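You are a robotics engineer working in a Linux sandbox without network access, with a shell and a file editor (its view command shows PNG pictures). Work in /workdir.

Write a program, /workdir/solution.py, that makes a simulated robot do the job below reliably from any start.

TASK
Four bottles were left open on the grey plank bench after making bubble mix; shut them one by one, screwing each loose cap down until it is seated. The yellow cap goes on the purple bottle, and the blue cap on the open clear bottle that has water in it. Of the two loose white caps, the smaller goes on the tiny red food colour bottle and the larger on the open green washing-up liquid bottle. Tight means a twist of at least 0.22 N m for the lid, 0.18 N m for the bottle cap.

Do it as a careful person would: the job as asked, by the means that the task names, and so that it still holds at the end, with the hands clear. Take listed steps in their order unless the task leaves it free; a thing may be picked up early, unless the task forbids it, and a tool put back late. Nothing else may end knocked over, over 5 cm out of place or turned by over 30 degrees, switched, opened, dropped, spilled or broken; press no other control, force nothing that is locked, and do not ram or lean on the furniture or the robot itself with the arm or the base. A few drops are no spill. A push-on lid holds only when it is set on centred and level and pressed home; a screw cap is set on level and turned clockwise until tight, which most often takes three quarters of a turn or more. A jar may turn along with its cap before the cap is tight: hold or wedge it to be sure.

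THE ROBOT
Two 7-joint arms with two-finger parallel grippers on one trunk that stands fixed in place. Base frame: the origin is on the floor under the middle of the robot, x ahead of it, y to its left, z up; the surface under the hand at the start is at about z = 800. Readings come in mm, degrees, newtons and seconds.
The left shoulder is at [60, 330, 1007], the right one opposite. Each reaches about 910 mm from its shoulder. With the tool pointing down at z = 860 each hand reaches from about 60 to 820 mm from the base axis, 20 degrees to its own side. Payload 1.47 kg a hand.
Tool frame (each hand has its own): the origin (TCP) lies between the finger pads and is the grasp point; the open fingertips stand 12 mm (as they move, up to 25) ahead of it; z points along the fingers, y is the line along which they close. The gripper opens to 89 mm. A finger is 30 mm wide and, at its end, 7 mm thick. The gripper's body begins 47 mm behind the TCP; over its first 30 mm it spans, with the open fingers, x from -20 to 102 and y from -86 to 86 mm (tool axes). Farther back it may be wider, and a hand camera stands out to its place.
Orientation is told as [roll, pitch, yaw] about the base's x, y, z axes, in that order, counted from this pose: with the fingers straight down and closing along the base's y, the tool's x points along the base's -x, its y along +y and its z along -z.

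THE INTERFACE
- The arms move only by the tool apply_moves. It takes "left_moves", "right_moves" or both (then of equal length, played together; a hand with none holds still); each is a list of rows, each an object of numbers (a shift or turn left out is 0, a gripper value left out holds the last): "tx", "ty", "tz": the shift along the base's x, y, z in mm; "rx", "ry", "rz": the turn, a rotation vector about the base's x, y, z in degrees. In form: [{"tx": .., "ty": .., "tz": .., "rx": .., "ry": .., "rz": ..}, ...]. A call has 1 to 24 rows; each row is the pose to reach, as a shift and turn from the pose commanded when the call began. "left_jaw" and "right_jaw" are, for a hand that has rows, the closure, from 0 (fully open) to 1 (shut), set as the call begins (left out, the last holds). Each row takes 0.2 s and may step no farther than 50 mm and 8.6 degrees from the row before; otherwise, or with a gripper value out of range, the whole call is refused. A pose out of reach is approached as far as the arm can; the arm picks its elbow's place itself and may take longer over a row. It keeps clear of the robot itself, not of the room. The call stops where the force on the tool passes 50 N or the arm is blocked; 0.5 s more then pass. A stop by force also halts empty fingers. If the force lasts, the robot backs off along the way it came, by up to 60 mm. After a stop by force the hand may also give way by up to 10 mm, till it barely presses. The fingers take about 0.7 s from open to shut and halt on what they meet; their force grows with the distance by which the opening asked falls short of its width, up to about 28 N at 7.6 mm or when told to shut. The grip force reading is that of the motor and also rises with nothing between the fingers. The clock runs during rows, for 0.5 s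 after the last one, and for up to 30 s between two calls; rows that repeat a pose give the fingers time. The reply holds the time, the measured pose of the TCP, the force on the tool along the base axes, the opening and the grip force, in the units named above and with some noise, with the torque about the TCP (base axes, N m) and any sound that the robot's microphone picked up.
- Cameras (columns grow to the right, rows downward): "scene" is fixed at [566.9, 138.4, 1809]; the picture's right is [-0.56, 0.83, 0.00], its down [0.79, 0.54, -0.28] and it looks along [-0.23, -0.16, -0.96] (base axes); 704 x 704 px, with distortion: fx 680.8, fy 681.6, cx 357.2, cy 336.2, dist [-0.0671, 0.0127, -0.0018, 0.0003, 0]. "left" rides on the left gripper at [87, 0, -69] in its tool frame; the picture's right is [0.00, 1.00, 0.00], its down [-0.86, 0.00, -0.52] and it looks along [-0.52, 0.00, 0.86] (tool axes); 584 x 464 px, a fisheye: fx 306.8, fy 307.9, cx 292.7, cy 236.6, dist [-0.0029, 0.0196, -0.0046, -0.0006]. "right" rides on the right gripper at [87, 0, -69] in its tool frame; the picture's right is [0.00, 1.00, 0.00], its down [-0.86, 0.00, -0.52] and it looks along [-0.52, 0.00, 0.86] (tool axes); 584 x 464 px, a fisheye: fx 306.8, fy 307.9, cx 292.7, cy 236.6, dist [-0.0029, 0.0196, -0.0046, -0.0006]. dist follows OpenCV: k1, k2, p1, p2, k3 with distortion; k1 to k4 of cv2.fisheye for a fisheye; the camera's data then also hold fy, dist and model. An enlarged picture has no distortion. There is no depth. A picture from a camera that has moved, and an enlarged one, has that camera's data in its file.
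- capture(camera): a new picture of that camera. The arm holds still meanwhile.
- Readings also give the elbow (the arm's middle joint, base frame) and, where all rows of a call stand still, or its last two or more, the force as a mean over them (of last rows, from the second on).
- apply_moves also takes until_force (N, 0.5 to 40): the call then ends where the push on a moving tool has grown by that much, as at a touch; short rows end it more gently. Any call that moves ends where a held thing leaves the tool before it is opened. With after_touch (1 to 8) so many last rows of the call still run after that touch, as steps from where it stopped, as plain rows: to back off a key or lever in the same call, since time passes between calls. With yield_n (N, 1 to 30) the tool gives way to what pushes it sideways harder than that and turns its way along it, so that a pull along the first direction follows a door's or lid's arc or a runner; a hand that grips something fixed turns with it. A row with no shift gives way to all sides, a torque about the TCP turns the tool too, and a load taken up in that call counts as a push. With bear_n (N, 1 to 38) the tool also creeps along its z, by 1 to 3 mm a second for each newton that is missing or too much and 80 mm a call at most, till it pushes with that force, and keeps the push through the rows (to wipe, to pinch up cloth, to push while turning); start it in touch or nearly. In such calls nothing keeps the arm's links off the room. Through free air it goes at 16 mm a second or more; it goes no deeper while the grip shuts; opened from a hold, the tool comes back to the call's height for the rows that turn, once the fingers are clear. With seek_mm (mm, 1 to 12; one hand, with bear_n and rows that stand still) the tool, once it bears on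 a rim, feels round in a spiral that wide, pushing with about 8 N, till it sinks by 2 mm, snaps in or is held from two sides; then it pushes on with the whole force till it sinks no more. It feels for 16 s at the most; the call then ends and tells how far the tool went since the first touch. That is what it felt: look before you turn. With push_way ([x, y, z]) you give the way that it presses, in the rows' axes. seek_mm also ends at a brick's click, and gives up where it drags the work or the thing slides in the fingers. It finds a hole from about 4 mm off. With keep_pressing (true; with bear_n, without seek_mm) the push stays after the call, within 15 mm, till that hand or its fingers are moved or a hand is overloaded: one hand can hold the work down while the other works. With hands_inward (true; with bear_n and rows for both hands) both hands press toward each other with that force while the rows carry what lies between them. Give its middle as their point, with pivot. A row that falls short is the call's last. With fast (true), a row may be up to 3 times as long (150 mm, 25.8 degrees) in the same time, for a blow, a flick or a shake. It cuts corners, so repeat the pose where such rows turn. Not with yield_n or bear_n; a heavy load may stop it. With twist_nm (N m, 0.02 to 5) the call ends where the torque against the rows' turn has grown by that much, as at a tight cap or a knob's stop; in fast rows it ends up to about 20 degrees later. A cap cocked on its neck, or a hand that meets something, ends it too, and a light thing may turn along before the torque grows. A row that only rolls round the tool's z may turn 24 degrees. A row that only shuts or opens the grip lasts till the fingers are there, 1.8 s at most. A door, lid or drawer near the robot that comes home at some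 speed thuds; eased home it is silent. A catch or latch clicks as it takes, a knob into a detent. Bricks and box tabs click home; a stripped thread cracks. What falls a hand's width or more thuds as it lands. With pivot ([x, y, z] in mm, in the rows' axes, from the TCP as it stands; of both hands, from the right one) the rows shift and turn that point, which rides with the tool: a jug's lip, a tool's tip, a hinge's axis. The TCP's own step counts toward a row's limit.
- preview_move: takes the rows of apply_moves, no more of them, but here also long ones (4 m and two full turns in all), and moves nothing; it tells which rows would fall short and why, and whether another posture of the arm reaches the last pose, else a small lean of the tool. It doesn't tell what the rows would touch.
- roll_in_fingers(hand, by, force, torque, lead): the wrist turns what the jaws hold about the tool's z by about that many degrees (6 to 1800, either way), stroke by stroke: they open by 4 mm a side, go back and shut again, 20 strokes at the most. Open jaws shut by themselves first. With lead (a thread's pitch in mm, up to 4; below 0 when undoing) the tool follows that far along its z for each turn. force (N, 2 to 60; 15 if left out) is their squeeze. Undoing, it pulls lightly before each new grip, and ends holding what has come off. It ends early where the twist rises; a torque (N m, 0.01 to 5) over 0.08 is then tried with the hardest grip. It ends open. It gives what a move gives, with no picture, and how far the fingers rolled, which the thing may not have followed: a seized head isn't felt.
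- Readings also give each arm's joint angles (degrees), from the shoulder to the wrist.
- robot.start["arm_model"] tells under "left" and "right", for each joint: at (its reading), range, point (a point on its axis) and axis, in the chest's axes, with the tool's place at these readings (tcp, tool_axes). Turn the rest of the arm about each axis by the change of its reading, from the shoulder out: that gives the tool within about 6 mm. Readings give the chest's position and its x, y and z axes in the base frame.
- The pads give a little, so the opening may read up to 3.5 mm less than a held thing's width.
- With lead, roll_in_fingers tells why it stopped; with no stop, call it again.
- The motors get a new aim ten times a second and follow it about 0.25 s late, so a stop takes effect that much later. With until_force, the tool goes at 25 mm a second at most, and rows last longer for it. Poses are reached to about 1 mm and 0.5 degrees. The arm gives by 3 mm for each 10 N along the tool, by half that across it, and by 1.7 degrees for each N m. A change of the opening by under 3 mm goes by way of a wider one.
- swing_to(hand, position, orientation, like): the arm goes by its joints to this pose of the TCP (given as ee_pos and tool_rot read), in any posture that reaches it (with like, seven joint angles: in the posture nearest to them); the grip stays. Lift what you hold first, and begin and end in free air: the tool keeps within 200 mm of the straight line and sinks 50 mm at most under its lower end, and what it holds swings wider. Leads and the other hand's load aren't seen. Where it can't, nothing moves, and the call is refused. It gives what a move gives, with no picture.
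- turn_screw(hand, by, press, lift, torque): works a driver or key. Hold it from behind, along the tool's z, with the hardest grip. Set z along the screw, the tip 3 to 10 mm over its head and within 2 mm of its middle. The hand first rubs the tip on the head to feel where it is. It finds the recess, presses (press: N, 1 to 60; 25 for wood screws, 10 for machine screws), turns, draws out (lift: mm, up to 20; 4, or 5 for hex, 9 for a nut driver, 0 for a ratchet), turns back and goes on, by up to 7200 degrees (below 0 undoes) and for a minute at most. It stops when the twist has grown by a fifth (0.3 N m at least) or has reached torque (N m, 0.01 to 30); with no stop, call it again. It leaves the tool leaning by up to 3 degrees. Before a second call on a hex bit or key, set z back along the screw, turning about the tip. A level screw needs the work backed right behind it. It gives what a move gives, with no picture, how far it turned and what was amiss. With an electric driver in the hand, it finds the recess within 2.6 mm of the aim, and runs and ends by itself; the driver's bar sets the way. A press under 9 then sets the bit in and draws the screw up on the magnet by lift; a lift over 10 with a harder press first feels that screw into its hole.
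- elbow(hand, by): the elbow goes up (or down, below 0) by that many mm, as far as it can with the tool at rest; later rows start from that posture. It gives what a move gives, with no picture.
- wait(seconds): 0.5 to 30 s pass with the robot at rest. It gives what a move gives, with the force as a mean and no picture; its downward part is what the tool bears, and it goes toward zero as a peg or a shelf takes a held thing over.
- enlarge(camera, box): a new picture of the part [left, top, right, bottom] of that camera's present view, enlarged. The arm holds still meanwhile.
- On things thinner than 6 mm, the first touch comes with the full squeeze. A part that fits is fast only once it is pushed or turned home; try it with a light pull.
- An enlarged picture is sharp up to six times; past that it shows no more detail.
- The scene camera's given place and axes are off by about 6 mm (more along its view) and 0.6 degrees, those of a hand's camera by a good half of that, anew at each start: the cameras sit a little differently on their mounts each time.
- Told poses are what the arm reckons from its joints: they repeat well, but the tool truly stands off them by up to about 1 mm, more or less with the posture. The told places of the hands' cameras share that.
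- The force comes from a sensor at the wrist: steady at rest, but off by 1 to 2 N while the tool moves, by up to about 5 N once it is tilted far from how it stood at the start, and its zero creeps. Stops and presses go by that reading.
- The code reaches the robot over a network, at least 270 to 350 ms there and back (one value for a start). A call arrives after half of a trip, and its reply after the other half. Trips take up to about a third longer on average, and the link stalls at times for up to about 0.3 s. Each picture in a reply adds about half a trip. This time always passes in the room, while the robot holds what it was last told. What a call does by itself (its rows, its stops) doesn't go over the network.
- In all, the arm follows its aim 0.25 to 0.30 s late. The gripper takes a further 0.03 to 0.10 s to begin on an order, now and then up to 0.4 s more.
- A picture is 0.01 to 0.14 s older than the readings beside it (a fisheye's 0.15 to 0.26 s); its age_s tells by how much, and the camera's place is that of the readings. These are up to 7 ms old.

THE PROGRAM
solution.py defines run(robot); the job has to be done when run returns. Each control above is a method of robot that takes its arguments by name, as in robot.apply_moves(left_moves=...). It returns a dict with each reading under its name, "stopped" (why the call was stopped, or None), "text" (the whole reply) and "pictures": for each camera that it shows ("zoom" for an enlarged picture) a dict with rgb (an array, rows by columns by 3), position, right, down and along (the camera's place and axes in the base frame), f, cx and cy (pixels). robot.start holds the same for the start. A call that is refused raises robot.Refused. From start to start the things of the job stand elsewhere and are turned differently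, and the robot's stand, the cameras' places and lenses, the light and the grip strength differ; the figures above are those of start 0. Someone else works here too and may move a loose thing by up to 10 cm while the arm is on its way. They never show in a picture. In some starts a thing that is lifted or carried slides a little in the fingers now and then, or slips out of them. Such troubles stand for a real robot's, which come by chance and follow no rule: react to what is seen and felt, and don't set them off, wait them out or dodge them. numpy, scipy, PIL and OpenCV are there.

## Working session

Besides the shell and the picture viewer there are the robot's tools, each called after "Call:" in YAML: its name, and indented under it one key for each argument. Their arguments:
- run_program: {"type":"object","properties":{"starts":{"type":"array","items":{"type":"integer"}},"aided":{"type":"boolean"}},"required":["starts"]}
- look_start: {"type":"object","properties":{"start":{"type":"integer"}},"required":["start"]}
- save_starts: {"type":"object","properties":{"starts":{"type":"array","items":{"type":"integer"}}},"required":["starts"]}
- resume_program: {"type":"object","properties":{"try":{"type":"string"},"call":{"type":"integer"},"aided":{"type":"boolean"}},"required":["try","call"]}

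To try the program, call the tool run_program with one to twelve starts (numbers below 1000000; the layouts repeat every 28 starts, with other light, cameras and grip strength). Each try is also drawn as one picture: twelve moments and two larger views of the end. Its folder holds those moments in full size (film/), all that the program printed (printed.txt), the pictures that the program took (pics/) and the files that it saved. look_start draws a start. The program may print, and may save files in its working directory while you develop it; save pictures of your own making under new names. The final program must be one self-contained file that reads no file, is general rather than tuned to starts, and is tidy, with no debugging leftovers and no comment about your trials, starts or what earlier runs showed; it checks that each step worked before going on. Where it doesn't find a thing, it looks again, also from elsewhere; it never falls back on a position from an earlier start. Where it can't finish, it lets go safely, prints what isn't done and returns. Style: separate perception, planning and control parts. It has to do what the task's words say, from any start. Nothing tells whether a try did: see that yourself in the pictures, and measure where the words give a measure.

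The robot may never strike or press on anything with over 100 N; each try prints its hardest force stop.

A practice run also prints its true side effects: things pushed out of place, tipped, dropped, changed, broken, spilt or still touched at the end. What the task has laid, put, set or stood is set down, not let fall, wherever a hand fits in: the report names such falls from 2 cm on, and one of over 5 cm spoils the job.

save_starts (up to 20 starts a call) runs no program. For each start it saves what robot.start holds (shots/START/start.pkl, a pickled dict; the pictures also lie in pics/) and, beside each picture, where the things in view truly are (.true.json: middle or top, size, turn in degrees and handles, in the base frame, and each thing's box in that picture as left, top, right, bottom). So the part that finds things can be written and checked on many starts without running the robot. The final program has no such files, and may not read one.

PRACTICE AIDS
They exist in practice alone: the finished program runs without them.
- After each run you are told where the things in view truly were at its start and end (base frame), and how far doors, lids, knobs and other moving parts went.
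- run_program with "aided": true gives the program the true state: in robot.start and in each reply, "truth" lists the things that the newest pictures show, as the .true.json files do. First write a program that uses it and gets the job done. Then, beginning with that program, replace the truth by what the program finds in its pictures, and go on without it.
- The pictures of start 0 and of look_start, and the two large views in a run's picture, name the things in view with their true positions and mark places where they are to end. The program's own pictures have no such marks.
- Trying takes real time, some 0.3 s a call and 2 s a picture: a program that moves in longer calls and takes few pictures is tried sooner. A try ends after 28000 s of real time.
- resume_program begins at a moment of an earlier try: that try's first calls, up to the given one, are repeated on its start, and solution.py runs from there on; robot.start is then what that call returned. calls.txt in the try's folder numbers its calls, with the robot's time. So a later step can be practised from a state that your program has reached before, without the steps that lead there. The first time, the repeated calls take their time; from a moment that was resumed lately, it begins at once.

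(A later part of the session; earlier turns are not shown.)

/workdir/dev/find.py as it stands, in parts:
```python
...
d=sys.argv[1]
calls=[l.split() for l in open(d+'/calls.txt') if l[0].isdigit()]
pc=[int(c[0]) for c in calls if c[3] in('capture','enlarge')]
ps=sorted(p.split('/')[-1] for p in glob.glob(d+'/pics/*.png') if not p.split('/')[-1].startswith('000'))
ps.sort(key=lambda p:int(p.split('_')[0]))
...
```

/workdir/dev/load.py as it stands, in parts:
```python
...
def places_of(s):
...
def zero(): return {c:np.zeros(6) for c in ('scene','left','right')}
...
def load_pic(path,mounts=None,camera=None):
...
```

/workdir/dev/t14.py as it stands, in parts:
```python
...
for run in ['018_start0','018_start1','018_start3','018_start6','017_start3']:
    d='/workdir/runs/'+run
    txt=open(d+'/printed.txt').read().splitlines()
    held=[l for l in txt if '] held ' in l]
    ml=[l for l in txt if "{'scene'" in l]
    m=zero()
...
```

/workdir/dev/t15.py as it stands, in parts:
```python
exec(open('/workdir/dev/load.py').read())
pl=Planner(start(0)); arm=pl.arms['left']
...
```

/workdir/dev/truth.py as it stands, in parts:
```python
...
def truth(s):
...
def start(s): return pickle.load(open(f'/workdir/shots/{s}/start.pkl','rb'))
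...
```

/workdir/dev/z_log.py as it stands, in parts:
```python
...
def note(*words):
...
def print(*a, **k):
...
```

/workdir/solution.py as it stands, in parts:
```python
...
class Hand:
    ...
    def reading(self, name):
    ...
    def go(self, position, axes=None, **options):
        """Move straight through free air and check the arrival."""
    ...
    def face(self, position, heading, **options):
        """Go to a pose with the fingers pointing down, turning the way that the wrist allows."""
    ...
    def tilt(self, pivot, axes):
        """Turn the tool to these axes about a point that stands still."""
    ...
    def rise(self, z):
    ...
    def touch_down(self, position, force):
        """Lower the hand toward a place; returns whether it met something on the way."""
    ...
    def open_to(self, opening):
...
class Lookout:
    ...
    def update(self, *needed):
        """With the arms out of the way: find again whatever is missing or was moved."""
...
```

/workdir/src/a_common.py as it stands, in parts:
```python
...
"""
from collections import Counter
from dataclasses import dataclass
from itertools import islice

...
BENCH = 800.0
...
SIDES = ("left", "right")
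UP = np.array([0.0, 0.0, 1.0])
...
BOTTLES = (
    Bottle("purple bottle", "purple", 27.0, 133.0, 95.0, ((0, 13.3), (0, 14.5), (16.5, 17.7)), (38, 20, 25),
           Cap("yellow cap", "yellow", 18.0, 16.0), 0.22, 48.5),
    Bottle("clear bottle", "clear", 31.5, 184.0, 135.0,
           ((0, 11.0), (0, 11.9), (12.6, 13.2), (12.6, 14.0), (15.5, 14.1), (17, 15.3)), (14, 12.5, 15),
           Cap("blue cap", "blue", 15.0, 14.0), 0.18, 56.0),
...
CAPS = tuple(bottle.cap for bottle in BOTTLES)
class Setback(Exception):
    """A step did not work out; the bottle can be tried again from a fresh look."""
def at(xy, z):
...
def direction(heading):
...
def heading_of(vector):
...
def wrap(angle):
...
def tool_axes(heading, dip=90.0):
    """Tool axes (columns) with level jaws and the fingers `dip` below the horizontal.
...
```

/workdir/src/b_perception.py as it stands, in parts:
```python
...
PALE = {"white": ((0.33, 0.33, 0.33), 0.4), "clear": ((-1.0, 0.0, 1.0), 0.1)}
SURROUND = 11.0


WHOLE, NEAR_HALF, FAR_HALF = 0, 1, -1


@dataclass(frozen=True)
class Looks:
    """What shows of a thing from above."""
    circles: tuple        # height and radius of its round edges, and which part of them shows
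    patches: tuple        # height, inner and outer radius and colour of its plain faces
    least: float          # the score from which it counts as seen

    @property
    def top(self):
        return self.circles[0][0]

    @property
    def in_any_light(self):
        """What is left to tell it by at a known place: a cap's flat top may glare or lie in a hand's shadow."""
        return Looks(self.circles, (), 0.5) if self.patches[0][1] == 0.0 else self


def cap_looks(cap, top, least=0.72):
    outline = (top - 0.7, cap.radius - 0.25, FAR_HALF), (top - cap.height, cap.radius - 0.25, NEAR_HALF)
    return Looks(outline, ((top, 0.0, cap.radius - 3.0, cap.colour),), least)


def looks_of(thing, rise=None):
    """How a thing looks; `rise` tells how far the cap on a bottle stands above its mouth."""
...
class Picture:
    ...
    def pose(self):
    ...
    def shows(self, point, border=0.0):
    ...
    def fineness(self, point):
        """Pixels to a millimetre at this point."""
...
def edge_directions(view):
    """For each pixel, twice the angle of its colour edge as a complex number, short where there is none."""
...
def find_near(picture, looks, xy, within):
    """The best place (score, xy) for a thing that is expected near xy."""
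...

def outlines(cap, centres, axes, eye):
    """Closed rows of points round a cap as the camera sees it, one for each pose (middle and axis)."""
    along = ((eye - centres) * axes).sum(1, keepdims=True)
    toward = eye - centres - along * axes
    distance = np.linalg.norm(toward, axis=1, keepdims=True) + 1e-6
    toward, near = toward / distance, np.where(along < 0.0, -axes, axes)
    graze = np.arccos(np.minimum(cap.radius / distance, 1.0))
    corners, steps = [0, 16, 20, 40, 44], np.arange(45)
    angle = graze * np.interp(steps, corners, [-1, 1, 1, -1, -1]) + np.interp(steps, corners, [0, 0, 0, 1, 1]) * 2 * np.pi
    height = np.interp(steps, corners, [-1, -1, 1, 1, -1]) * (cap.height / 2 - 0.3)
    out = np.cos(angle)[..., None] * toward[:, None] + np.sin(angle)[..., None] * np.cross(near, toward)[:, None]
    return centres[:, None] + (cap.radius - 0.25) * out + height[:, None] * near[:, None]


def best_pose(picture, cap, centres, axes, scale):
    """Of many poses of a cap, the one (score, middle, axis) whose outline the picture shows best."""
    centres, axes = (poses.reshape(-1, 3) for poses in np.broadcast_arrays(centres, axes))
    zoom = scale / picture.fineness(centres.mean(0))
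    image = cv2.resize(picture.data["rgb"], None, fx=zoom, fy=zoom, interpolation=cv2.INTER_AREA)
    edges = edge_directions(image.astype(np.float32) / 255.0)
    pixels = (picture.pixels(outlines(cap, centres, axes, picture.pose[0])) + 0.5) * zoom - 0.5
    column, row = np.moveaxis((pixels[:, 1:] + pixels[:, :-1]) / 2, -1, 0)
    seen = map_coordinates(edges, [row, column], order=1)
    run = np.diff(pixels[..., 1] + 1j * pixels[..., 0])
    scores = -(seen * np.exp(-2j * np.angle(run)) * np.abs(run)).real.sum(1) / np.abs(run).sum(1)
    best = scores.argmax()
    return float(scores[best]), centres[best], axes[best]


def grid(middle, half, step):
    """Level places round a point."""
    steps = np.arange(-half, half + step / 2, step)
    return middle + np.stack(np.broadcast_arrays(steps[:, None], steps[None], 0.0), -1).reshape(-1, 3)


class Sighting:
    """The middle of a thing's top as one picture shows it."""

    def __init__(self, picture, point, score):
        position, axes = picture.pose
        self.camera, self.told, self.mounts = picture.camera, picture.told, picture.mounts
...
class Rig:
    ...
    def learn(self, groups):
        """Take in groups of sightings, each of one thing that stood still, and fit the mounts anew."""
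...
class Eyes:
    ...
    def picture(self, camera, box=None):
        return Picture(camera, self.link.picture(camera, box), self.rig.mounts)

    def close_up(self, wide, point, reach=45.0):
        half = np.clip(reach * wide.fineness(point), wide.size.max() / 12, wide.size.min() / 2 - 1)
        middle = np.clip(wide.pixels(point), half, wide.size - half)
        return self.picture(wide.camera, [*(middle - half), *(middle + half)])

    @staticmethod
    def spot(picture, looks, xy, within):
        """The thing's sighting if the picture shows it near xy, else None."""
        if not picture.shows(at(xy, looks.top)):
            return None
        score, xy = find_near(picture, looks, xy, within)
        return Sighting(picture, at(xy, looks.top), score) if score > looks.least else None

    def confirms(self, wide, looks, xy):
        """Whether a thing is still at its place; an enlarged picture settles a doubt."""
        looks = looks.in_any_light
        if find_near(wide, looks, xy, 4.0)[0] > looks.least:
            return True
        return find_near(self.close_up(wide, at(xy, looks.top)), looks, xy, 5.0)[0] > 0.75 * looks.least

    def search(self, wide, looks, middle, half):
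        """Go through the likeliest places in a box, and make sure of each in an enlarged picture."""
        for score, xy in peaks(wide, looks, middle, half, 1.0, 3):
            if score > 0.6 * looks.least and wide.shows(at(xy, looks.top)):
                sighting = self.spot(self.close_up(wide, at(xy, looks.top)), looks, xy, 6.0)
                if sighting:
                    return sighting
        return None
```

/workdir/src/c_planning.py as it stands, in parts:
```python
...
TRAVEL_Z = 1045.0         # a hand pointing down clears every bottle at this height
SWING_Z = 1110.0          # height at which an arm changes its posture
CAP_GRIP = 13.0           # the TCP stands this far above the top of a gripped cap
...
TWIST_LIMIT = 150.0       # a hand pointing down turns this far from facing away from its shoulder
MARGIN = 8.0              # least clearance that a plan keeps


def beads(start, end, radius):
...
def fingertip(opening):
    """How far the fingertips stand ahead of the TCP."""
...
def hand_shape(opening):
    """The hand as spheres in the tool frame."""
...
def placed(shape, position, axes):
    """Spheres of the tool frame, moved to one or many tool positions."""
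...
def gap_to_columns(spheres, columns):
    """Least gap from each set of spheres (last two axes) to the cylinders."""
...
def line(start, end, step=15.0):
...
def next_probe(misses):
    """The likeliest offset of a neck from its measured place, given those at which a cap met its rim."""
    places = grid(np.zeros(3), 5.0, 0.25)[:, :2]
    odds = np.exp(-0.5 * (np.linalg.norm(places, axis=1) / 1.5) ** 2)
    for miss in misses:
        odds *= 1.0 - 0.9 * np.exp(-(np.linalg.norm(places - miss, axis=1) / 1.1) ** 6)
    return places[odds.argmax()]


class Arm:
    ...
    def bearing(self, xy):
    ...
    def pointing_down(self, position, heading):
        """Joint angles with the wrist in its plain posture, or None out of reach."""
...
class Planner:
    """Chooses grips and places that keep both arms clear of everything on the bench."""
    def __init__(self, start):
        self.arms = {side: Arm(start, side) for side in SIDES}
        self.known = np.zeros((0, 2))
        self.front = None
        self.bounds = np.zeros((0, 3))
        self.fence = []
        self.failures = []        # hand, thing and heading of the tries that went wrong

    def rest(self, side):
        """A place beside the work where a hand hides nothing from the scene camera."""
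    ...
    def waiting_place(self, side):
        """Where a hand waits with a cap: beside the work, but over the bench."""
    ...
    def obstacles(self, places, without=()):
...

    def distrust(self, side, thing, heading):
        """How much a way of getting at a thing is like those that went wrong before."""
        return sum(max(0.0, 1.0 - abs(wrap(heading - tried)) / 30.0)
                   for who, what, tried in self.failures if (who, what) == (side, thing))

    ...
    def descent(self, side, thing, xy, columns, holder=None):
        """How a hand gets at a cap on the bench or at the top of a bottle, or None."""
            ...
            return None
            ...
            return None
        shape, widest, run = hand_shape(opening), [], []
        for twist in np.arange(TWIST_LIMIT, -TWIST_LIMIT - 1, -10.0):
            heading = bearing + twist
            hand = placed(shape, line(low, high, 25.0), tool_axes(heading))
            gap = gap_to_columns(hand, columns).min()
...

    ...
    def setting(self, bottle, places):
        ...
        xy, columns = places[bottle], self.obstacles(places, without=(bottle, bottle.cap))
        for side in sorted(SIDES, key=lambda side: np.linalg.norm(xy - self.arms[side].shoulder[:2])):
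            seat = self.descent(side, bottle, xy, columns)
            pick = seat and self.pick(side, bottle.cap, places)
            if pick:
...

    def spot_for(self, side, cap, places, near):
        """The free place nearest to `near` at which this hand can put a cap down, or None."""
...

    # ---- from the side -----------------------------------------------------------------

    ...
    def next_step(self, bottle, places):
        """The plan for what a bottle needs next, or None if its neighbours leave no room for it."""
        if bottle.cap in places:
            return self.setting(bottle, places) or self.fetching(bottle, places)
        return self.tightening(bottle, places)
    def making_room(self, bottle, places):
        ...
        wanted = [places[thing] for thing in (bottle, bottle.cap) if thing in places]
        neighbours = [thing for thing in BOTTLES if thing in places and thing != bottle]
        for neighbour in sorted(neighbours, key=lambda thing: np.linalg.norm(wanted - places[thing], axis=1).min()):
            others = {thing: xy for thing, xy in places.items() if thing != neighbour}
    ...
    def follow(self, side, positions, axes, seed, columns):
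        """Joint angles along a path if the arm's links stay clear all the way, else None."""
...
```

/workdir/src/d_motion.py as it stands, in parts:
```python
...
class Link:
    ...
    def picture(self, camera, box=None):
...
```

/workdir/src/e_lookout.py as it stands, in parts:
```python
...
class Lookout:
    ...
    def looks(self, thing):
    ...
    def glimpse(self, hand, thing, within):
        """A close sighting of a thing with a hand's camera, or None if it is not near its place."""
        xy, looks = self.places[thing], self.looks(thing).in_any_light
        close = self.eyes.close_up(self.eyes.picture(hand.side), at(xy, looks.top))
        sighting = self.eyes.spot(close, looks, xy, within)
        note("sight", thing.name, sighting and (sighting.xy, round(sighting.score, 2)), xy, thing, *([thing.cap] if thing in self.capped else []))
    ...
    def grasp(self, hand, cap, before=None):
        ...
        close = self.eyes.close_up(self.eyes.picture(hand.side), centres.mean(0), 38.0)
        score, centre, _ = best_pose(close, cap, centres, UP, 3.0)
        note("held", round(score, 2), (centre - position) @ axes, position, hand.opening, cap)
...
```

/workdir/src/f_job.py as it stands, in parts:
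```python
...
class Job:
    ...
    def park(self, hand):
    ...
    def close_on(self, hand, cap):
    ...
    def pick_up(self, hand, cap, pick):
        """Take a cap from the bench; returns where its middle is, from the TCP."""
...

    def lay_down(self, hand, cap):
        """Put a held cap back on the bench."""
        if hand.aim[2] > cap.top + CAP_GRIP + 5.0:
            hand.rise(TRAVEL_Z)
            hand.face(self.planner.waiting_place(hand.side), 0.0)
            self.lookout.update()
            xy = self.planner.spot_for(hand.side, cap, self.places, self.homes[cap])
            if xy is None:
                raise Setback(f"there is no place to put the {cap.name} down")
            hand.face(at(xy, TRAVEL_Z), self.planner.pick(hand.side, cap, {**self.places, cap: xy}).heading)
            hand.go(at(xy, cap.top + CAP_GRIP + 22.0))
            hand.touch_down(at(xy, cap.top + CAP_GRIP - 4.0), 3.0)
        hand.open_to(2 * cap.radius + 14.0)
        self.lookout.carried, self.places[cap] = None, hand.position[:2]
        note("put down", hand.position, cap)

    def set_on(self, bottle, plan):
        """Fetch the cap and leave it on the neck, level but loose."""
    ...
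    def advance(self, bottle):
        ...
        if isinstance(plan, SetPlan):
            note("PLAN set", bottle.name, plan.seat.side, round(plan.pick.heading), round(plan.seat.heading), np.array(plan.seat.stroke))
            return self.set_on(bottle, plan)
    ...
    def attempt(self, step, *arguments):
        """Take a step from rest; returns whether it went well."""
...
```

```bash
cd /workdir && cat > dev/capset.py <<'EOF'
# collects close pictures of caps with the truth, from the logs of aided runs
exec(open('/workdir/dev/load.py').read())
import re,os
NUM=r'-?\d+\.?\d*'
def nums(s): return np.array([float(x) for x in re.findall(NUM,s)])
def picmap(d):
    calls=[l.split() for l in open(d+'/calls.txt') if l[0].isdigit()]
    pc=[int(c[0]) for c in calls if c[3] in('capture','enlarge')]
    ps=sorted((p for p in glob.glob(d+'/pics/*.png') if not p.split('/')[-1].startswith('000')),key=lambda p:int(p.split('/')[-1].split('_')[0]))
    return dict(zip(pc,[p[:-4] for p in ps]))
def cases(pattern):
    for d in sorted(glob.glob('/workdir/runs/'+pattern)):
        f=d+'/log.txt' if os.path.exists(d+'/log.txt') else d+'/printed.txt'
        pm=picmap(d); mounts=zero(); cap=None
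        for l in open(f):
            if "{'scene'" in l:
                v=nums(l[l.index('{'):]); mounts=dict(zip(('scene','left','right'),v.reshape(3,6)))
            m=re.match(r'\[(\d+) \d+s\] (held|sight) ',l)
            if 'PLAN set' in l: cap=[b.cap for b in BOTTLES if b.name in l][0]
            if not m or '<' not in l: continue
            n=int(m[1]); tr=re.findall(r'<(\w+) \[(.*?)\] y(\S+) t(\S+)>',l)
            if not tr or n not in pm: continue
            cam=pm[n-1].split('_')[-1]
            if m[2]=='held': c=cap; kind='held'
            else:
                named=[t for t in BOTTLES+CAPS if ' '+t.name in l][0]
                if named in BOTTLES and len(tr)<2: continue
                c=named if named in CAPS else named.cap; kind='bench' if named in CAPS else 'on'
            yield dict(run=d.split('/')[-1],call=n,kind=kind,cap=c,true=nums(tr[-1][1]),tilt=tr[-1][3],pic=load_pic(pm[n],mounts,cam),line=l,path=pm[n])
EOF
cat > dev/t16.py <<'EOF'
exec(open('/workdir/dev/capset.py').read())
def rims(cap,centres,axes,eye):
    o=outlines(cap,centres,axes,eye)
    along=((eye-centres)*axes).sum(1,keepdims=True); near=np.where(along<0,-axes,axes)
    return o, o[:,:17]+(cap.height-0.6)*near[:,None]
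def scores(picture,cap,centres,scale):
    axes=np.broadcast_to(UP,centres.shape)
    zoom=scale/picture.fineness(centres.mean(0))
    image=cv2.resize(picture.data['rgb'],None,fx=zoom,fy=zoom,interpolation=cv2.INTER_AREA)
    edges=edge_directions(image.astype(np.float32)/255)
    out=[]
    for pts in rims(cap,centres,axes,picture.pose[0]):
        pixels=(picture.pixels(pts)+.5)*zoom-.5
        column,row=np.moveaxis((pixels[:,1:]+pixels[:,:-1])/2,-1,0)
        seen=map_coordinates(edges,[row,column],order=1)
        run=np.diff(pixels[...,1]+1j*pixels[...,0])
        out.append((-(seen*np.exp(-2j*np.angle(run))*np.abs(run)).real.sum(1),np.abs(run).sum(1)))
    return out
for c in cases('02[12]_*'):
    t=c['true']; res=[]
    if c['kind']=='held':
        p=nums(c['line'].split('held')[1])[4:7]
        cen=t+np.arange(-14,14,.25)[:,None]*UP
        # best xy first
        g=grid(t,2,.2); (a,la),(b,lb)=scores(c['pic'],c['cap'],g,3.0); cen=g[((a+b)/(la+lb)).argmax()]+np.arange(-14,14,.25)[:,None]*UP
    else: cen=grid(t,10,.33)
    for sc in (3.0,2.0):
        (a,la),(b,lb)=scores(c['pic'],c['cap'],cen,sc)
        for s in (a/la,(a+b)/(la+lb)):
            i=s.argmax(); far=np.linalg.norm(cen-cen[i],axis=1)>3
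            res.append(f"{s[i]:.2f}/{s[far].max():.2f} {np.linalg.norm(cen[i]-t):4.1f}")
    print(c['run'][1:],c['call'],c['kind'],c['cap'].name[:3],' | '.join(res),flush=True)
EOF
OMP_NUM_THREADS=1 python dev/t16.py > /tmp/t16.txt; wc -l /tmp/t16.txt; python - <<'EOF'
import re,numpy as np,collections
R=collections.defaultdict(list)
for l in open('/tmp/t16.txt'):
    w=l.split(); v=np.array([float(x) for x in re.findall(r'\d+\.\d+',' '.join(w[4:]))]).reshape(4,3); R[w[2],w[3]].append(v)
    if (v[:,2]>3).any() or (v[1,0]-v[1,1])<.15: print(l.strip())
for k,v in sorted(R.items()):
    v=np.array(v); print(k,len(v),'min score',v[:,:,0].min(0),'min margin',(v[:,:,0]-v[:,:,1]).min(0).round(2),'med margin',np.median(v[:,:,0]-v[:,:,1],0).round(2))
EOF
```

```text
275 /tmp/t16.txt
21_start0 99 on yel 0.86/0.54  2.6 | 0.74/0.56  1.9 | 0.86/0.54  3.2 | 0.74/0.60  2.2
21_start1 296 on sma 0.81/0.64  1.9 | 0.64/0.53  1.9 | 0.93/0.65  1.6 | 0.74/0.56  1.4
22_start24 280 on blu 0.84/0.45  3.5 | 0.70/0.40  3.5 | 0.86/0.49  3.5 | 0.72/0.47  3.5
22_start24 547 on sma 0.88/0.40  2.8 | 0.85/0.38  2.4 | 0.86/0.48  3.1 | 0.85/0.49  2.8
22_start24 583 on yel 0.87/0.38  3.1 | 0.84/0.40  2.1 | 0.85/0.44  3.4 | 0.84/0.48  2.1
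22_start6 364 held lar 0.66/0.66  8.3 | 0.68/0.50  1.0 | 0.70/0.69  8.6 | 0.67/0.52  1.0
('bench', 'blu') 9 min score [0.87 0.8  0.84 0.81] min margin [0.35 0.36 0.27 0.32] med margin [0.48 0.53 0.37 0.44]
('bench', 'lar') 14 min score [0.84 0.81 0.83 0.82] min margin [0.45 0.47 0.4  0.43] med margin [0.52 0.6  0.48 0.56]
('bench', 'sma') 9 min score [0.88 0.84 0.83 0.82] min margin [0.45 0.54 0.41 0.49] med margin [0.52 0.58 0.47 0.54]
('bench', 'yel') 8 min score [0.87 0.88 0.87 0.89] min margin [0.42 0.56 0.4  0.51] med margin [0.48 0.59 0.44 0.54]
('held', 'blu') 26 min score [0.7  0.61 0.66 0.56] min margin [0.18 0.16 0.18 0.14] med margin [0.39 0.35 0.34 0.33]
('held', 'lar') 22 min score [0.57 0.55 0.47 0.49] min margin [0.   0.18 0.01 0.15] med margin [0.33 0.44 0.34 0.39]
('held', 'sma') 25 min score [0.72 0.61 0.69 0.58] min margin [0.19 0.24 0.16 0.24] med margin [0.46 0.42 0.38 0.36]
('held', 'yel') 25 min score [0.73 0.7  0.71 0.69] min margin [0.16 0.28 0.09 0.19] med margin [0.46 0.51 0.42 0.44]
('on', 'blu') 37 min score [0.74 0.69 0.78 0.72] min margin [0.21 0.2  0.13 0.18] med margin [0.33 0.33 0.31 0.27]
('on', 'lar') 26 min score [0.65 0.62 0.72 0.63] min margin [0.07 0.23 0.16 0.2 ] med margin [0.38 0.5  0.27 0.36]
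('on', 'sma') 34 min score [0.68 0.64 0.68 0.65] min margin [0.15 0.11 0.14 0.16] med margin [0.27 0.37 0.24 0.3 ]
('on', 'yel') 40 min score [0.79 0.74 0.8  0.74] min margin [0.17 0.18 0.1  0.14] med margin [0.32 0.46 0.26 0.39]
```

```bash
cd /workdir && grep -c gone runs/022_start*/log.txt; grep -h -E "gone| off " runs/022_start{3,18,24}/log.txt | cut -c1-200; cp -r src dev/src_022 && python - <<'EOF'
import re
p='src/b_perception.py'; s=open(p).read()
s=s.replace('''    least: float          # the score from which it counts as seen

    @property
    def top(self):
        return self.circles[0][0]

    @property
    def in_any_light(self):
        """What is left to tell it by at a known place: a cap's flat top may glare or lie in a hand's shadow."""
        return Looks(self.circles, (), 0.5) if self.patches[0][1] == 0.0 else self


def cap_looks(cap, top, least=0.72):
    outline = (top - 0.7, cap.radius - 0.25, FAR_HALF), (top - cap.height, cap.radius - 0.25, NEAR_HALF)
    return Looks(outline, ((top, 0.0, cap.radius - 3.0, cap.colour),), least)
''','''    least: float          # the score from which it counts as seen
    cap: Cap = None       # the cap, if that is what shows

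    @property
    def top(self):
        return self.circles[0][0]


def cap_looks(cap, top, least=0.72):
    outline = (top - 0.7, cap.radius - 0.25, FAR_HALF), (top - cap.height, cap.radius - 0.25, NEAR_HALF)
    return Looks(outline, ((top, 0.0, cap.radius - 3.0, cap.colour),), least, cap)
''')
a=s.index('def outlines('); b=s.index('def grid(')
s=s[:a]+'''def outlines(cap, centres, axes, eye):
    """Rows of points along the edges of a cap that a camera sees, one for each pose (middle and axis)."""
    along = ((eye - centres) * axes).sum(1, keepdims=True)
    toward = eye - centres - along * axes
    distance = np.linalg.norm(toward, axis=1, keepdims=True) + 1e-6
    toward, near = toward / distance, np.where(along < 0.0, -axes, axes)
    graze = np.arccos(np.minimum(cap.radius / distance, 1.0))
    # round the near face, along one side, back over the far rim, and along the other side
    corners = [1, -1, 1, 1, -1, -1], [0, 1, 1, 1, 1, 1], [1, 1, 1, -1, -1, 1]
    sides, rounds, ends = (np.interp(np.arange(61), [0, 20, 36, 40, 56, 60], values) for values in corners)
    angle, height = graze * sides + 2 * np.pi * rounds, ends * (cap.height / 2 - 0.3)
    out = np.cos(angle)[..., None] * toward[:, None] + np.sin(angle)[..., None] * np.cross(near, toward)[:, None]
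    return centres[:, None] + (cap.radius - 0.25) * out + height[:, None] * near[:, None]


def edge_scores(picture, lines, scale):
    """How well the picture's edges, taken at `scale` pixels to a millimetre, run along each row of points."""
    zoom, pixels = scale / picture.fineness(lines[0, 0]), picture.pixels(lines)
    first = np.clip(pixels.min((0, 1)) - 6.0 / zoom, 0, picture.size - 4).astype(int)
    last = np.clip(pixels.max((0, 1)) + 6.0 / zoom, first + 4, picture.size).astype(int)
    part = picture.data["rgb"][first[1]:last[1], first[0]:last[0]].astype(np.float32) / 255.0
    part = cv2.resize(part, None, fx=zoom, fy=zoom, interpolation=cv2.INTER_AREA if zoom < 1.0 else cv2.INTER_LINEAR)
    pixels = (pixels - first + 0.5) * zoom - 0.5
    column, row = np.moveaxis((pixels[:, 1:] + pixels[:, :-1]) / 2, -1, 0)
    seen = map_coordinates(edge_directions(part), [row, column], order=1)
    run = np.diff(pixels[..., 1] + 1j * pixels[..., 0])
    return -(seen * np.exp(-2j * np.angle(run)) * np.abs(run)).real.sum(1) / np.abs(run).sum(1)


def best_pose(picture, cap, centres, axes, scale=3.0):
    """Of many poses of a cap, the one (score, middle, axis) whose outline the picture shows best."""
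    centres, axes = (poses.reshape(-1, 3) for poses in np.broadcast_arrays(centres, axes))
    scale = min(scale, 2.0 * picture.fineness(centres[0]))
    scores = edge_scores(picture, outlines(cap, centres, axes, picture.pose[0]), scale)
    best = scores.argmax()
    return float(scores[best]), centres[best], axes[best]


def fit_level(picture, cap, middle, within):
    """The best pose of a level cap near a point."""
    middle = best_pose(picture, cap, grid(middle, within, 0.7), UP, 2.0)[1]
    return best_pose(picture, cap, grid(middle, 0.9, 0.1), UP)


def fit_on_edge(picture, cap, xy, within):
    """The best pose of a cap that stands on its edge on the bench, near xy."""
    middle, heading = at(xy, BENCH + cap.radius), 0.0
    for half, step, turns, scale in ((within, 1.2, np.arange(0, 180, 10), 1.3), (2.0, 0.4, np.arange(-10, 11, 2), 3.0)):
        axes = np.array([direction(heading + turn) for turn in turns])
        score, middle, axis = best_pose(picture, cap, grid(middle, half, step)[:, None], axes, scale)
        heading = heading_of(axis)
    return score, middle, axis


'''+s[b:]
open(p,'w').write(s)
EOF
cat > dev/t17.py <<'EOF'
exec(open('/workdir/dev/capset.py').read())
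import collections
R=collections.defaultdict(list); rng=np.random.default_rng(0)
for c in cases('02[12]_*'):
    if c['kind']=='held': continue
    t=c['true']; s,m,_=fit_level(c['pic'],c['cap'],t+[*rng.uniform(-3,3,2),0],10)
    R[c['kind'],c['cap'].name].append((s,np.linalg.norm(m-t)))
for k,v in sorted(R.items()): v=np.array(v); print(k,len(v),v[:,0].min(),np.median(v[:,0]),v[:,1].max(),np.median(v[:,1]))
# wide scene pictures
T=[];F=[]; t0=time.time()
for n in range(0,60,2):
    pic=Picture('scene',pickle.load(open(f'/workdir/shots/{n}/start.pkl','rb'))['pictures']['scene'],zero())
    tr=truth(n)
    for k,v in tr.items():
        c=KEY[k]
        if c in CAPS:
            xy=np.array(v['centre'][:2]); s0,xy=find_near(pic,looks_of(c),xy,25)
            if s0<.4: continue
            L=Looks(looks_of(c).circles,(),.5)
            T.append((fit_level(pic,c,at(xy,808),4)[0],find_near(pic,L,xy,4)[0]))
            for d in ([45,0],[0,50],[0,-50]): F.append((fit_level(pic,c,at(xy+d,808),4)[0],find_near(pic,L,xy+d,4)[0]))
T,F=np.array(T),np.array(F); print(len(T),np.percentile(T,[0,2,10,50],axis=0),np.percentile(F,[50,90,99,100],axis=0),time.time()-t0)
EOF
OMP_NUM_THREADS=1 python dev/t17.py
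```

```text
runs/022_start18/log.txt:0
runs/022_start24/log.txt:0
runs/022_start3/log.txt:0
runs/022_start6/log.txt:3
[170 254s] off [ 1.3 -0.5 3.4] 0.5
[171 255s] off [ 1.2 -0.5 3.3] 0.6
[362 515s] off [-1.1 1.  3.2] 0.3
[363 517s] off [-1.1 1.  3.2] 0.4
('bench', 'blue cap') 9 0.8176399017390281 0.9183438915410942 1.7190004281243314 0.6593651534743459
('bench', 'large white cap') 14 0.8187395325232334 0.9303523522251449 1.756162814029083 1.0145917017304513
('bench', 'small white cap') 9 0.8502602143416229 0.8847709366807961 1.4978161876301233 1.1123173538618967
('bench', 'yellow cap') 8 0.8880332709039215 0.9334631666622151 1.787105208537247 0.4752837904080053
('on', 'blue cap') 37 0.7095931776106229 0.7813433907938978 3.479485638836407 1.2356926317923917
('on', 'large white cap') 26 0.6335613529371787 0.8384880864512594 2.00508706111466 1.0089050581358707
('on', 'small white cap') 34 0.6505232342979838 0.8438579684372981 2.4290496494005644 1.1649320023144476
('on', 'yellow cap') 40 0.748568274379704 0.8666622512055158 2.487502701297229 1.1663112133873055
113 [[0.89 0.83]
 [0.91 0.84]
 [0.93 0.88]
 [0.95 0.93]] [[0.14 0.1 ]
 [0.24 0.21]
 [0.31 0.28]
 [0.44 0.37]] 11.598835229873657
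```

```bash
cd /workdir && python - <<'EOF'
p='src/b_perception.py'; s=open(p).read()
a=s.index('    @staticmethod\n    def spot(')
b=s.index('    def search(self, wide')
s=s[:a]+'''    @staticmethod
    def spot(picture, looks, xy, within):
        """The thing's sighting if the picture shows it near xy, else None."""
        if not picture.shows(at(xy, looks.top)):
            return None
        score, xy = find_near(picture, looks, xy, within)
        return Sighting(picture, at(xy, looks.top), score) if score > looks.least else None

    def measure(self, picture, looks, xy, within):
        """As spot, for a thing that is known to be there.  A cap goes by its edges alone: its top may glare."""
        if looks.cap is None:
            return self.spot(picture, looks, xy, within)
        score, middle, _ = fit_level(picture, looks.cap, at(xy, looks.top - looks.cap.height / 2), within)
        return Sighting(picture, middle, score) if score > CLEAR_EDGES else None

    def confirms(self, wide, looks, xy):
        """Whether a thing is still at its place; an enlarged picture settles a doubt."""
        lenient = replace(looks, least=0.75 * looks.least)
        return bool(self.measure(wide, looks, xy, 4.0)
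                    or self.measure(self.close_up(wide, at(xy, looks.top)), lenient, xy, 5.0))

'''+s[b:]
s=s.replace('SURROUND = 11.0\n\n\nWHOLE','SURROUND = 11.0\nCLEAR_EDGES = 0.47        # the score from which the edges of a cap count as seen\nWHOLE')
open(p,'w').write(s)
p='src/a_common.py'; s=open(p).read()
s=s.replace('from dataclasses import dataclass\n','from dataclasses import dataclass, replace\n').replace('from collections import Counter\n','from collections import Counter\nfrom contextlib import suppress\n')
open(p,'w').write(s)

p='src/c_planning.py'; s=open(p).read()
s=s.replace('''MARGIN = 8.0              # least clearance that a plan keeps
''','''MARGIN = 8.0              # least clearance that a plan keeps
TIPPING = (120.0, 30.0)   # the dip of the fingers before and after they tip a cap over
''')
s=s.replace('''    odds = np.exp(-0.5 * (np.linalg.norm(places, axis=1) / 1.5) ** 2)
    for miss in misses:
        odds *= 1.0 - 0.9 * np.exp(-(np.linalg.norm(places - miss, axis=1) / 1.1) ** 6)
    return places[odds.argmax()]
''','''    odds = np.exp(-0.5 * (np.linalg.norm(places, axis=1) / 1.1) ** 2)
    for miss in misses:
        odds *= 1.0 - 0.85 * np.exp(-(np.linalg.norm(places - miss, axis=1) / 0.85) ** 4)
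    return places[odds.argmax()]


def tipping_pose(cap, on_edge, middle, heading, dip):
    """The tool's place and axes in a grip that tips a cap over without the fingers' corners meeting the bench."""
    aside, height = (7.5, cap.radius) if on_edge else (0.0, cap.height / 2)
    past_middle = min(2.0, (height - 1.5 - (15.0 + aside) / 2) / np.sin(np.radians(TIPPING[0])))
    axes = tool_axes(heading, dip)
    return middle + axes @ [aside, 0.0, past_middle - fingertip(2 * cap.radius)], axes
''')
s=s.replace('places = grid(np.zeros(3), 5.0, 0.25)[:, :2]','places = grid(np.zeros(3), 4.0, 0.1)[:, :2]')
s=s.replace('''@dataclass
class HoldPlan:''','''@dataclass
class TipPlan:
    """How one hand takes an overturned cap to a roomy spot and tips it over there."""
    pick: Descent
    spot: np.ndarray
    heading: float
    room: np.ndarray


@dataclass
class HoldPlan:''')
s=s.replace('''        self.failures = []        # hand, thing and heading of the tries that went wrong
''','''        self.failures = []        # hand, thing and heading of the tries that went wrong
        self.overturned = {}      # the caps that lie upside down (None) or on edge (the heading of their axis)
''')
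s=s.replace('''        shape, widest, run = hand_shape(opening), [], []
        for twist in np.arange(TWIST_LIMIT, -TWIST_LIMIT - 1, -10.0):
            heading = bearing + twist
''','''        twists = np.arange(TWIST_LIMIT, -TWIST_LIMIT - 1, -10.0)
        if self.overturned.get(thing) is not None:
            twists = wrap(self.overturned[thing] - bearing + np.array([0.0, 180.0]))
        shape, widest, run = hand_shape(opening), [], []
        for twist in twists[np.abs(twists) <= TWIST_LIMIT]:
            heading = bearing + twist
''')
s=s.replace('''        for side in sorted(SIDES, key=lambda side: np.linalg.norm(xy - self.arms[side].shoulder[:2])):
            seat =''','''        for side in self.nearest_first(xy):
            seat =''')
s=s.replace('''    def distrust(self''','''    def nearest_first(self, xy):
        return sorted(SIDES, key=lambda side: np.linalg.norm(xy - self.arms[side].shoulder[:2]))

    def distrust(self''')
a=s.index('    def spot_for('); b=s.index('    # ---- from the side')
s=s[:a]+'''    def spots(self, side, cap, places, near):
        """The free places at which this hand can put a cap down, with how, the nearest to `near` first."""
        columns = self.obstacles(places, without=(cap,))
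        spots = [np.array([self.front + back, y]) for back in (0.0, 40.0, 80.0)
                 for y in np.arange(self.known[:, 1].min() - 40.0, self.known[:, 1].max() + 41.0, 35.0)]
        for xy in sorted(spots, key=lambda xy: np.linalg.norm(xy - near)):
            if gap_to_columns(np.array([[*xy, BENCH, 60.0]]), columns) > 0:
                descent = self.descent(side, cap, xy, columns)
                if descent:
                    yield xy, descent

    def righting(self, cap, places):
        """How to tip an overturned cap over, or None."""
        columns = self.obstacles(places, without=(cap,))
        for side in self.nearest_first(places[cap]):
            pick = self.pick(side, cap, places)
            for xy, _ in self.spots(side, cap, places, places[cap]) if pick else ():
                for twist in (90.0, -90.0, 65.0, -65.0, 115.0, -115.0):
                    heading = self.arms[side].bearing(xy) + twist
                    room = self.tipping_room(side, cap, xy, heading, columns)
                    if room is not None and not self.distrust(side, "tipping", heading):
                        return TipPlan(pick, xy, heading, np.vstack([pick.room, room]))
        return None

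    def tipping_room(self, side, cap, xy, heading, columns):
        """What a hand sweeps as it comes down and tips a cap, as spheres; None if it has no room or reach."""
        middle, seed = at(xy, BENCH + cap.height / 2), self.arms[side].pointing_down(at(xy, 900.0), heading)
        poses = [(position, tool_axes(heading)) for position in line(at(xy, TRAVEL_Z), at(xy, cap.top + CAP_GRIP), 40.0)]
        poses += [tipping_pose(cap, True, middle, heading, dip) for dip in (105.0, *np.linspace(*TIPPING, 10))]
        room = np.vstack([placed(hand_shape(2 * cap.radius + 14.0), *pose) for pose in poses])
        if seed is None or gap_to_columns(room, columns) < 1.5 * MARGIN:
            return None
        return None if self.follow(side, *map(np.array, zip(*poses)), seed, columns) is None else room

'''+s[b:]
s=s.replace('''        if bottle.cap in places:
            return self.setting''','''        if bottle.cap in places and bottle.cap in self.overturned:
            return self.righting(bottle.cap, places)
        if bottle.cap in places:
            return self.setting''')
s=s.replace('''        neighbours = [thing for thing in BOTTLES if thing in places and thing != bottle]
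''','''        neighbours = [b for b in BOTTLES if b in places and (b != bottle or b.cap in self.overturned)]
''')
open(p,'w').write(s)

p='src/e_lookout.py'; s=open(p).read()
s=s.replace('''        xy, looks = self.places[thing], self.looks(thing).in_any_light
        close = self.eyes.close_up(self.eyes.picture(hand.side), at(xy, looks.top))
        sighting = self.eyes.spot(close, looks, xy, within)''','''        xy, looks = self.places[thing], self.looks(thing)
        close = self.eyes.close_up(self.eyes.picture(hand.side), at(xy, looks.top))
        sighting = self.eyes.measure(close, looks, xy, within)''')
s=s.replace("best_pose(close, cap, centres, UP, 3.0)","best_pose(close, cap, centres, UP)")
open(p,'w').write(s)

p='src/f_job.py'; s=open(p).read()
s=s.replace('''    def set_on(self''','''    def lower(self, hand, cap, xy, heading):
        """Carry a cap to a spot, stand it down and open the fingers."""
        hand.rise(TRAVEL_Z)
        hand.face(at(xy, TRAVEL_Z), heading)
        hand.go(at(xy, cap.top + CAP_GRIP + 22.0))
        hand.touch_down(at(xy, cap.top + CAP_GRIP - 2.0), 3.0)
        if not hand.gripping:
            raise Setback(f"the {cap.name} has slipped out of the fingers")
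        hand.open_to(2 * cap.radius + 8.0)
        self.lookout.carried = None

    def tip_over(self, hand, cap, plan, on_edge):
        """Give the cap between the open fingers a quarter turn."""
        before, after = (cap.radius, cap.height / 2) if on_edge else (cap.height / 2, cap.radius)
        middle = at(plan.spot, BENCH + before)
        position, axes = tipping_pose(cap, on_edge, middle, plan.heading, TIPPING[0])
        if not hand.pointing_down:
            hand.go(*tipping_pose(cap, on_edge, middle + 3.0 * UP, plan.heading, TIPPING[1]))
            hand.tilt(middle + 3.0 * UP, axes)
        hand.go(position, axes)
        self.close_on(hand, cap)
        note("tip grip", hand.opening, hand.position, hand.reading("wrist_force"), cap)
        lifted = at(plan.spot, BENCH + cap.radius + 10.0)
        hand.go(position + lifted - middle, settle=0)
        hand.tilt(lifted, tool_axes(plan.heading, TIPPING[1]))
        note("tipped", hand.opening, hand.position, hand.reading("wrist_force"), cap)
        met = hand.touch_down(hand.aim - (lifted[2] - BENCH - after + 3.0) * UP, 3.0)
        note("down", met, hand.opening, hand.position, hand.reading("wrist_force"), cap)
        hand.open_to(2 * cap.radius + 8.0)
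        note("open", hand.position, hand.reading("wrist_force"), cap)

    def set_on(self''')
open(p,'w').write(s)
EOF
cat > dev/x5.py <<'EOF'

def run(robot):
    job = Job(robot); L = job.lookout; P = job.planner
    job.attempt(L.survey); job.attempt(L.update)
    def shots(hand, cap, xy, tag, heading):
        hand.go(hand.aim + 40 * UP, settle=0); hand.face(at(xy, 940), heading)
        for z, h in ((BENCH + 80, heading), (BENCH + 80, heading + np.sign(hand.arm.bearing(xy) - heading) * 70), (SWING_Z, hand.arm.bearing(xy))):
            hand.face(at(xy, z), h)
            L.eyes.close_up(L.eyes.picture(hand.side), at(xy, 810)); note("sight", cap.name, tag, cap)
        job.park(hand)
        L.eyes.close_up(L.eyes.picture("scene"), at(xy, 810)); note("sight", cap.name, tag, cap)
    def flip(cap):
        plan = P.righting(cap, job.places); hand = job.hands[plan.pick.side]
        note("PLAN tip", cap.name, plan.pick.side, plan.spot, plan.heading)
        job.pick_up(hand, cap, plan.pick); job.lower(hand, cap, plan.spot, plan.heading)
        job.tip_over(hand, cap, plan, False)
        shots(hand, cap, plan.spot, "edge", plan.heading)
        hand.face(at(plan.spot, TRAVEL_Z), plan.heading, opening=2 * cap.radius + 14); hand.go(at(plan.spot, cap.top + CAP_GRIP + 2))
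        job.tip_over(hand, cap, plan, True)
        shots(hand, cap, plan.spot, "down", plan.heading)
        hand.face(at(plan.spot, TRAVEL_Z), plan.heading, opening=2 * cap.radius + 14); hand.go(at(plan.spot, cap.top + CAP_GRIP))
        job.tip_over(hand, cap, plan, False); job.tip_over(hand, cap, plan, True)
        shots(hand, cap, plan.spot, "up", plan.heading)
        job.places[cap] = plan.spot
    for cap in CAPS:
        job.attempt(flip, cap)
EOF
cat src/[a-f]_*.py dev/x5.py dev/z_log.py > solution.py
cat > dev/t18.py <<'EOF'
exec(open('/workdir/dev/plan_test.py').read().split("if __name__")[0])
for n in range(0,28,2):
    P=places_of(n); pl=Planner(start(n)); pl.learn(P); out=[]
    for c in CAPS:
        t=time.time(); r=pl.righting(c,P); out.append(r and (r.pick.side[0],round(np.linalg.norm(r.spot-P[c])),round(r.heading),round(time.time()-t,1)))
    print(n,out)
EOF
OMP_NUM_THREADS=1 python dev/t18.py
```

```text
0 [('l', 30, 40, 0.8), None, ('r', 15, -66, 0.8), ('l', 15, 66, 0.1)]
2 [('r', 14, -31, 0.1), ('r', 380, -16, 0.6), ('l', 11, 52, 0.1), ('l', 11, 70, 0.1)]
4 [('r', 5, -39, 0.1), ('r', 5, 97, 0.1), ('l', 20, 52, 0.1), ('l', 15, 63, 0.1)]
6 [('r', 6, 122, 0.0), ('r', 6, 104, 0.0), ('l', 16, 53, 0.0), ('l', 16, 69, 0.0)]
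8 [('r', 17, -56, 0.1), ('r', 17, 107, 0.0), ('l', 7, 55, 0.0), ('l', 7, 72, 0.0)]
10 [('r', 5, 125, 0.0), ('r', 5, 106, 0.0), ('l', 15, 49, 0.0), ('l', 15, 66, 0.0)]
12 [('r', 5, 127, 0.1), ('r', 5, 111, 0.1), ('l', 50, 30, 0.3), ('l', 367, 43, 0.6)]
14 [('r', 11, -50, 0.1), ('r', 11, 113, 0.1), ('l', 14, 58, 0.1), ('l', 14, 79, 0.1)]
16 [('r', 5, 113, 0.1), ('r', 5, 96, 0.1), ('l', 15, 52, 0.1), ('l', 206, 29, 0.5)]
18 [('r', 40, -84, 0.2), ('r', 5, 106, 0.1), ('l', 15, 49, 0.1), ('l', 15, 66, 0.1)]
20 [('r', 5, 119, 0.1), ('r', 5, 98, 0.1), ('l', 15, 20, 0.1), ('r', 367, 107, 0.5)]
22 [('r', 5, -78, 0.1), ('r', 5, 111, 0.1), ('l', 20, 87, 0.2), ('l', 15, -104, 0.1)]
24 [('r', 11, 115, 0.0), ('r', 11, 98, 0.0), ('l', 1, 53, 0.0), ('l', 1, 67, 0.0)]
26 [('r', 188, -23, 0.5), ('r', 5, 104, 0.1), ('l', 15, 53, 0.1), ('l', 15, 69, 0.1)]
```

```bash
cd /workdir && sed -i 's/np.array(\[\[\*xy, BENCH, 60.0\]\])/np.array([[*xy, BENCH, 40.0]])/' src/c_planning.py && python - <<'EOF'
p='/workdir/src/f_job.py'; s=open(p).read()
a=s.index('    def lay_down('); b=s.index('    def lower(')
s=s[:a]+'''    def lay_down(self, hand, cap):
        """Put a held cap back on the bench."""
        if hand.aim[2] < cap.top + CAP_GRIP + 5.0 or not hand.pointing_down:
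            hand.touch_down(hand.aim - 25.0 * UP, 3.0)
            hand.open_to(2 * cap.radius + 8.0)
            return
        hand.rise(TRAVEL_Z)
        hand.face(self.planner.waiting_place(hand.side), 0.0)
        self.lookout.update()
        xy, descent = next(self.planner.spots(hand.side, cap, self.places, self.homes[cap]), (None, None))
        if xy is None:
            raise Setback(f"there is no place to put the {cap.name} down")
        self.lower(hand, cap, xy, descent.heading)

'''+s[b:]
open(p,'w').write(s)
EOF
cat src/[a-f]_*.py dev/x5.py dev/z_log.py > solution.py
```

```text
(no output)
```

Call:
run_program:
  starts: [4,8,10,14]
  aided: true

```text
start 4: the program ran to its end; ended at 521 s after 352 calls; force stops 0; side effects: spare/cap tipped; picture: runs/023_start4/film.png
truly, at the start (base frame, mm): food colour bottle middle [659.0, 131.0, 836.0], turned 142.0 degrees; washing-up liquid bottle middle [516.0, -54.0, 881.0], turned -76.0 degrees; empty plastic bottle middle [653.0, -75.0, 892.0], turned -94.0 degrees; bubble mix bottle middle [630.0, -244.0, 866.0], turned -26.0 degrees; lid middle [440.0, 150.0, 808.0], turned -90.0 degrees; lid middle [440.0, -140.0, 808.0], turned -90.0 degrees; lid middle [440.0, 10.0, 808.0], turned -90.0 degrees; bottle cap middle [440.0, -280.0, 807.0], turned -90.0 degrees
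truly, at the end (base frame, mm): food colour bottle middle [659.0, 131.0, 836.0], turned 142.0 degrees; washing-up liquid bottle middle [516.0, -54.0, 881.0], turned -76.0 degrees; empty plastic bottle middle [653.0, -75.0, 892.0], turned -94.0 degrees; bubble mix bottle middle [630.0, -244.0, 866.0], turned -26.0 degrees; bottle cap middle [423.0, -288.0, 807.0], turned 0.0 degrees; bottle base middle [655.0, 450.0, 812.0], turned -80.0 degrees; sponge middle [660.0, -600.0, 816.0]
Setback: the right hand was stopped: stopped in row 6 (right hand): the held thing left the tool; the commanded pose is now the measured one.

start 8: the program ran to its end; ended at 569 s after 372 calls; force stops 0; side effects: none; picture: runs/023_start8/film.png
truly, at the start (base frame, mm): food colour bottle middle [660.0, 146.0, 836.0], turned 63.0 degrees; washing-up liquid bottle middle [638.0, 53.0, 881.0], turned 78.0 degrees; empty plastic bottle middle [640.0, -96.0, 892.0], turned -124.0 degrees; bubble mix bottle middle [635.0, -243.0, 866.0], turned -112.0 degrees; lid middle [440.0, 200.0, 808.0], turned -90.0 degrees; lid middle [440.0, 60.0, 808.0], turned -90.0 degrees; bottle cap middle [440.0, -230.0, 807.0], turned -90.0 degrees; lid middle [440.0, -90.0, 808.0], turned -90.0 degrees
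truly, at the end (base frame, mm): food colour bottle middle [660.0, 146.0, 836.0], turned 63.0 degrees; washing-up liquid bottle middle [638.0, 53.0, 881.0], turned 78.0 degrees; empty plastic bottle middle [640.0, -96.0, 892.0], turned -124.0 degrees; bubble mix bottle middle [635.0, -243.0, 866.0], turned -112.0 degrees; bottle cap middle [441.0, -213.0, 807.0], turned 7.0 degrees; lid middle [440.0, 206.0, 808.0], turned 12.0 degrees; bottle base middle [655.0, 500.0, 812.0], turned -80.0 degrees; sponge middle [660.0, -550.0, 816.0]

start 10: the program ran to its end; ended at 565 s after 372 calls; force stops 0; side effects: none; picture: runs/023_start10/film.png
truly, at the start (base frame, mm): food colour bottle middle [614.0, 266.0, 836.0], turned 77.0 degrees; washing-up liquid bottle middle [612.0, 119.0, 881.0], turned 51.0 degrees; empty plastic bottle middle [658.0, -70.0, 892.0], turned -38.0 degrees; bubble mix bottle middle [599.0, -224.0, 866.0], turned -116.0 degrees; lid middle [390.0, -90.0, 808.0], turned -90.0 degrees; bottle cap middle [390.0, -230.0, 807.0], turned -90.0 degrees; lid middle [390.0, 60.0, 808.0], turned -90.0 degrees; lid middle [390.0, 200.0, 808.0], turned -90.0 degrees
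truly, at the end (base frame, mm): food colour bottle middle [614.0, 266.0, 836.0], turned 77.0 degrees; washing-up liquid bottle middle [612.0, 119.0, 881.0], turned 51.0 degrees; empty plastic bottle middle [658.0, -70.0, 892.0], turned -38.0 degrees; bubble mix bottle middle [599.0, -224.0, 866.0], turned -116.0 degrees; bottle cap middle [390.0, -236.0, 807.0], turned 11.0 degrees; bottle base middle [605.0, 500.0, 812.0], turned -80.0 degrees; sponge middle [610.0, -550.0, 816.0]; lid middle [390.0, 187.0, 808.0], turned -15.0 degrees; bottomless bottle middle [725.0, 400.0, 880.0], turned -60.0 degrees

start 14: the program ran to its end; ended at 558 s after 373 calls; force stops 0; side effects: none; picture: runs/023_start14/film.png
truly, at the start (base frame, mm): food colour bottle middle [591.0, 122.0, 836.0], turned -77.0 degrees; washing-up liquid bottle middle [702.0, 107.0, 881.0], turned -33.0 degrees; empty plastic bottle middle [609.0, -60.0, 892.0], turned -145.0 degrees; bubble mix bottle middle [532.0, -186.0, 866.0], turned -34.0 degrees; lid middle [390.0, 110.0, 808.0], turned -90.0 degrees; lid middle [390.0, 250.0, 808.0], turned -90.0 degrees; lid middle [390.0, -40.0, 808.0], turned -90.0 degrees; bottle cap middle [390.0, -180.0, 807.0], turned -90.0 degrees
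truly, at the end (base frame, mm): food colour bottle middle [591.0, 122.0, 836.0], turned -77.0 degrees; washing-up liquid bottle middle [702.0, 107.0, 881.0], turned -33.0 degrees; empty plastic bottle middle [609.0, -60.0, 892.0], turned -145.0 degrees; bubble mix bottle middle [532.0, -186.0, 866.0], turned -34.0 degrees; lid middle [390.0, 261.0, 808.0], turned -157.0 degrees; sponge middle [610.0, -500.0, 816.0]; bottle base middle [605.0, 550.0, 812.0], turned -80.0 degrees; bottle cap middle [391.0, -194.0, 807.0], turned -13.0 degrees; bottomless bottle middle [725.0, 450.0, 880.0], turned -60.0 degrees
```

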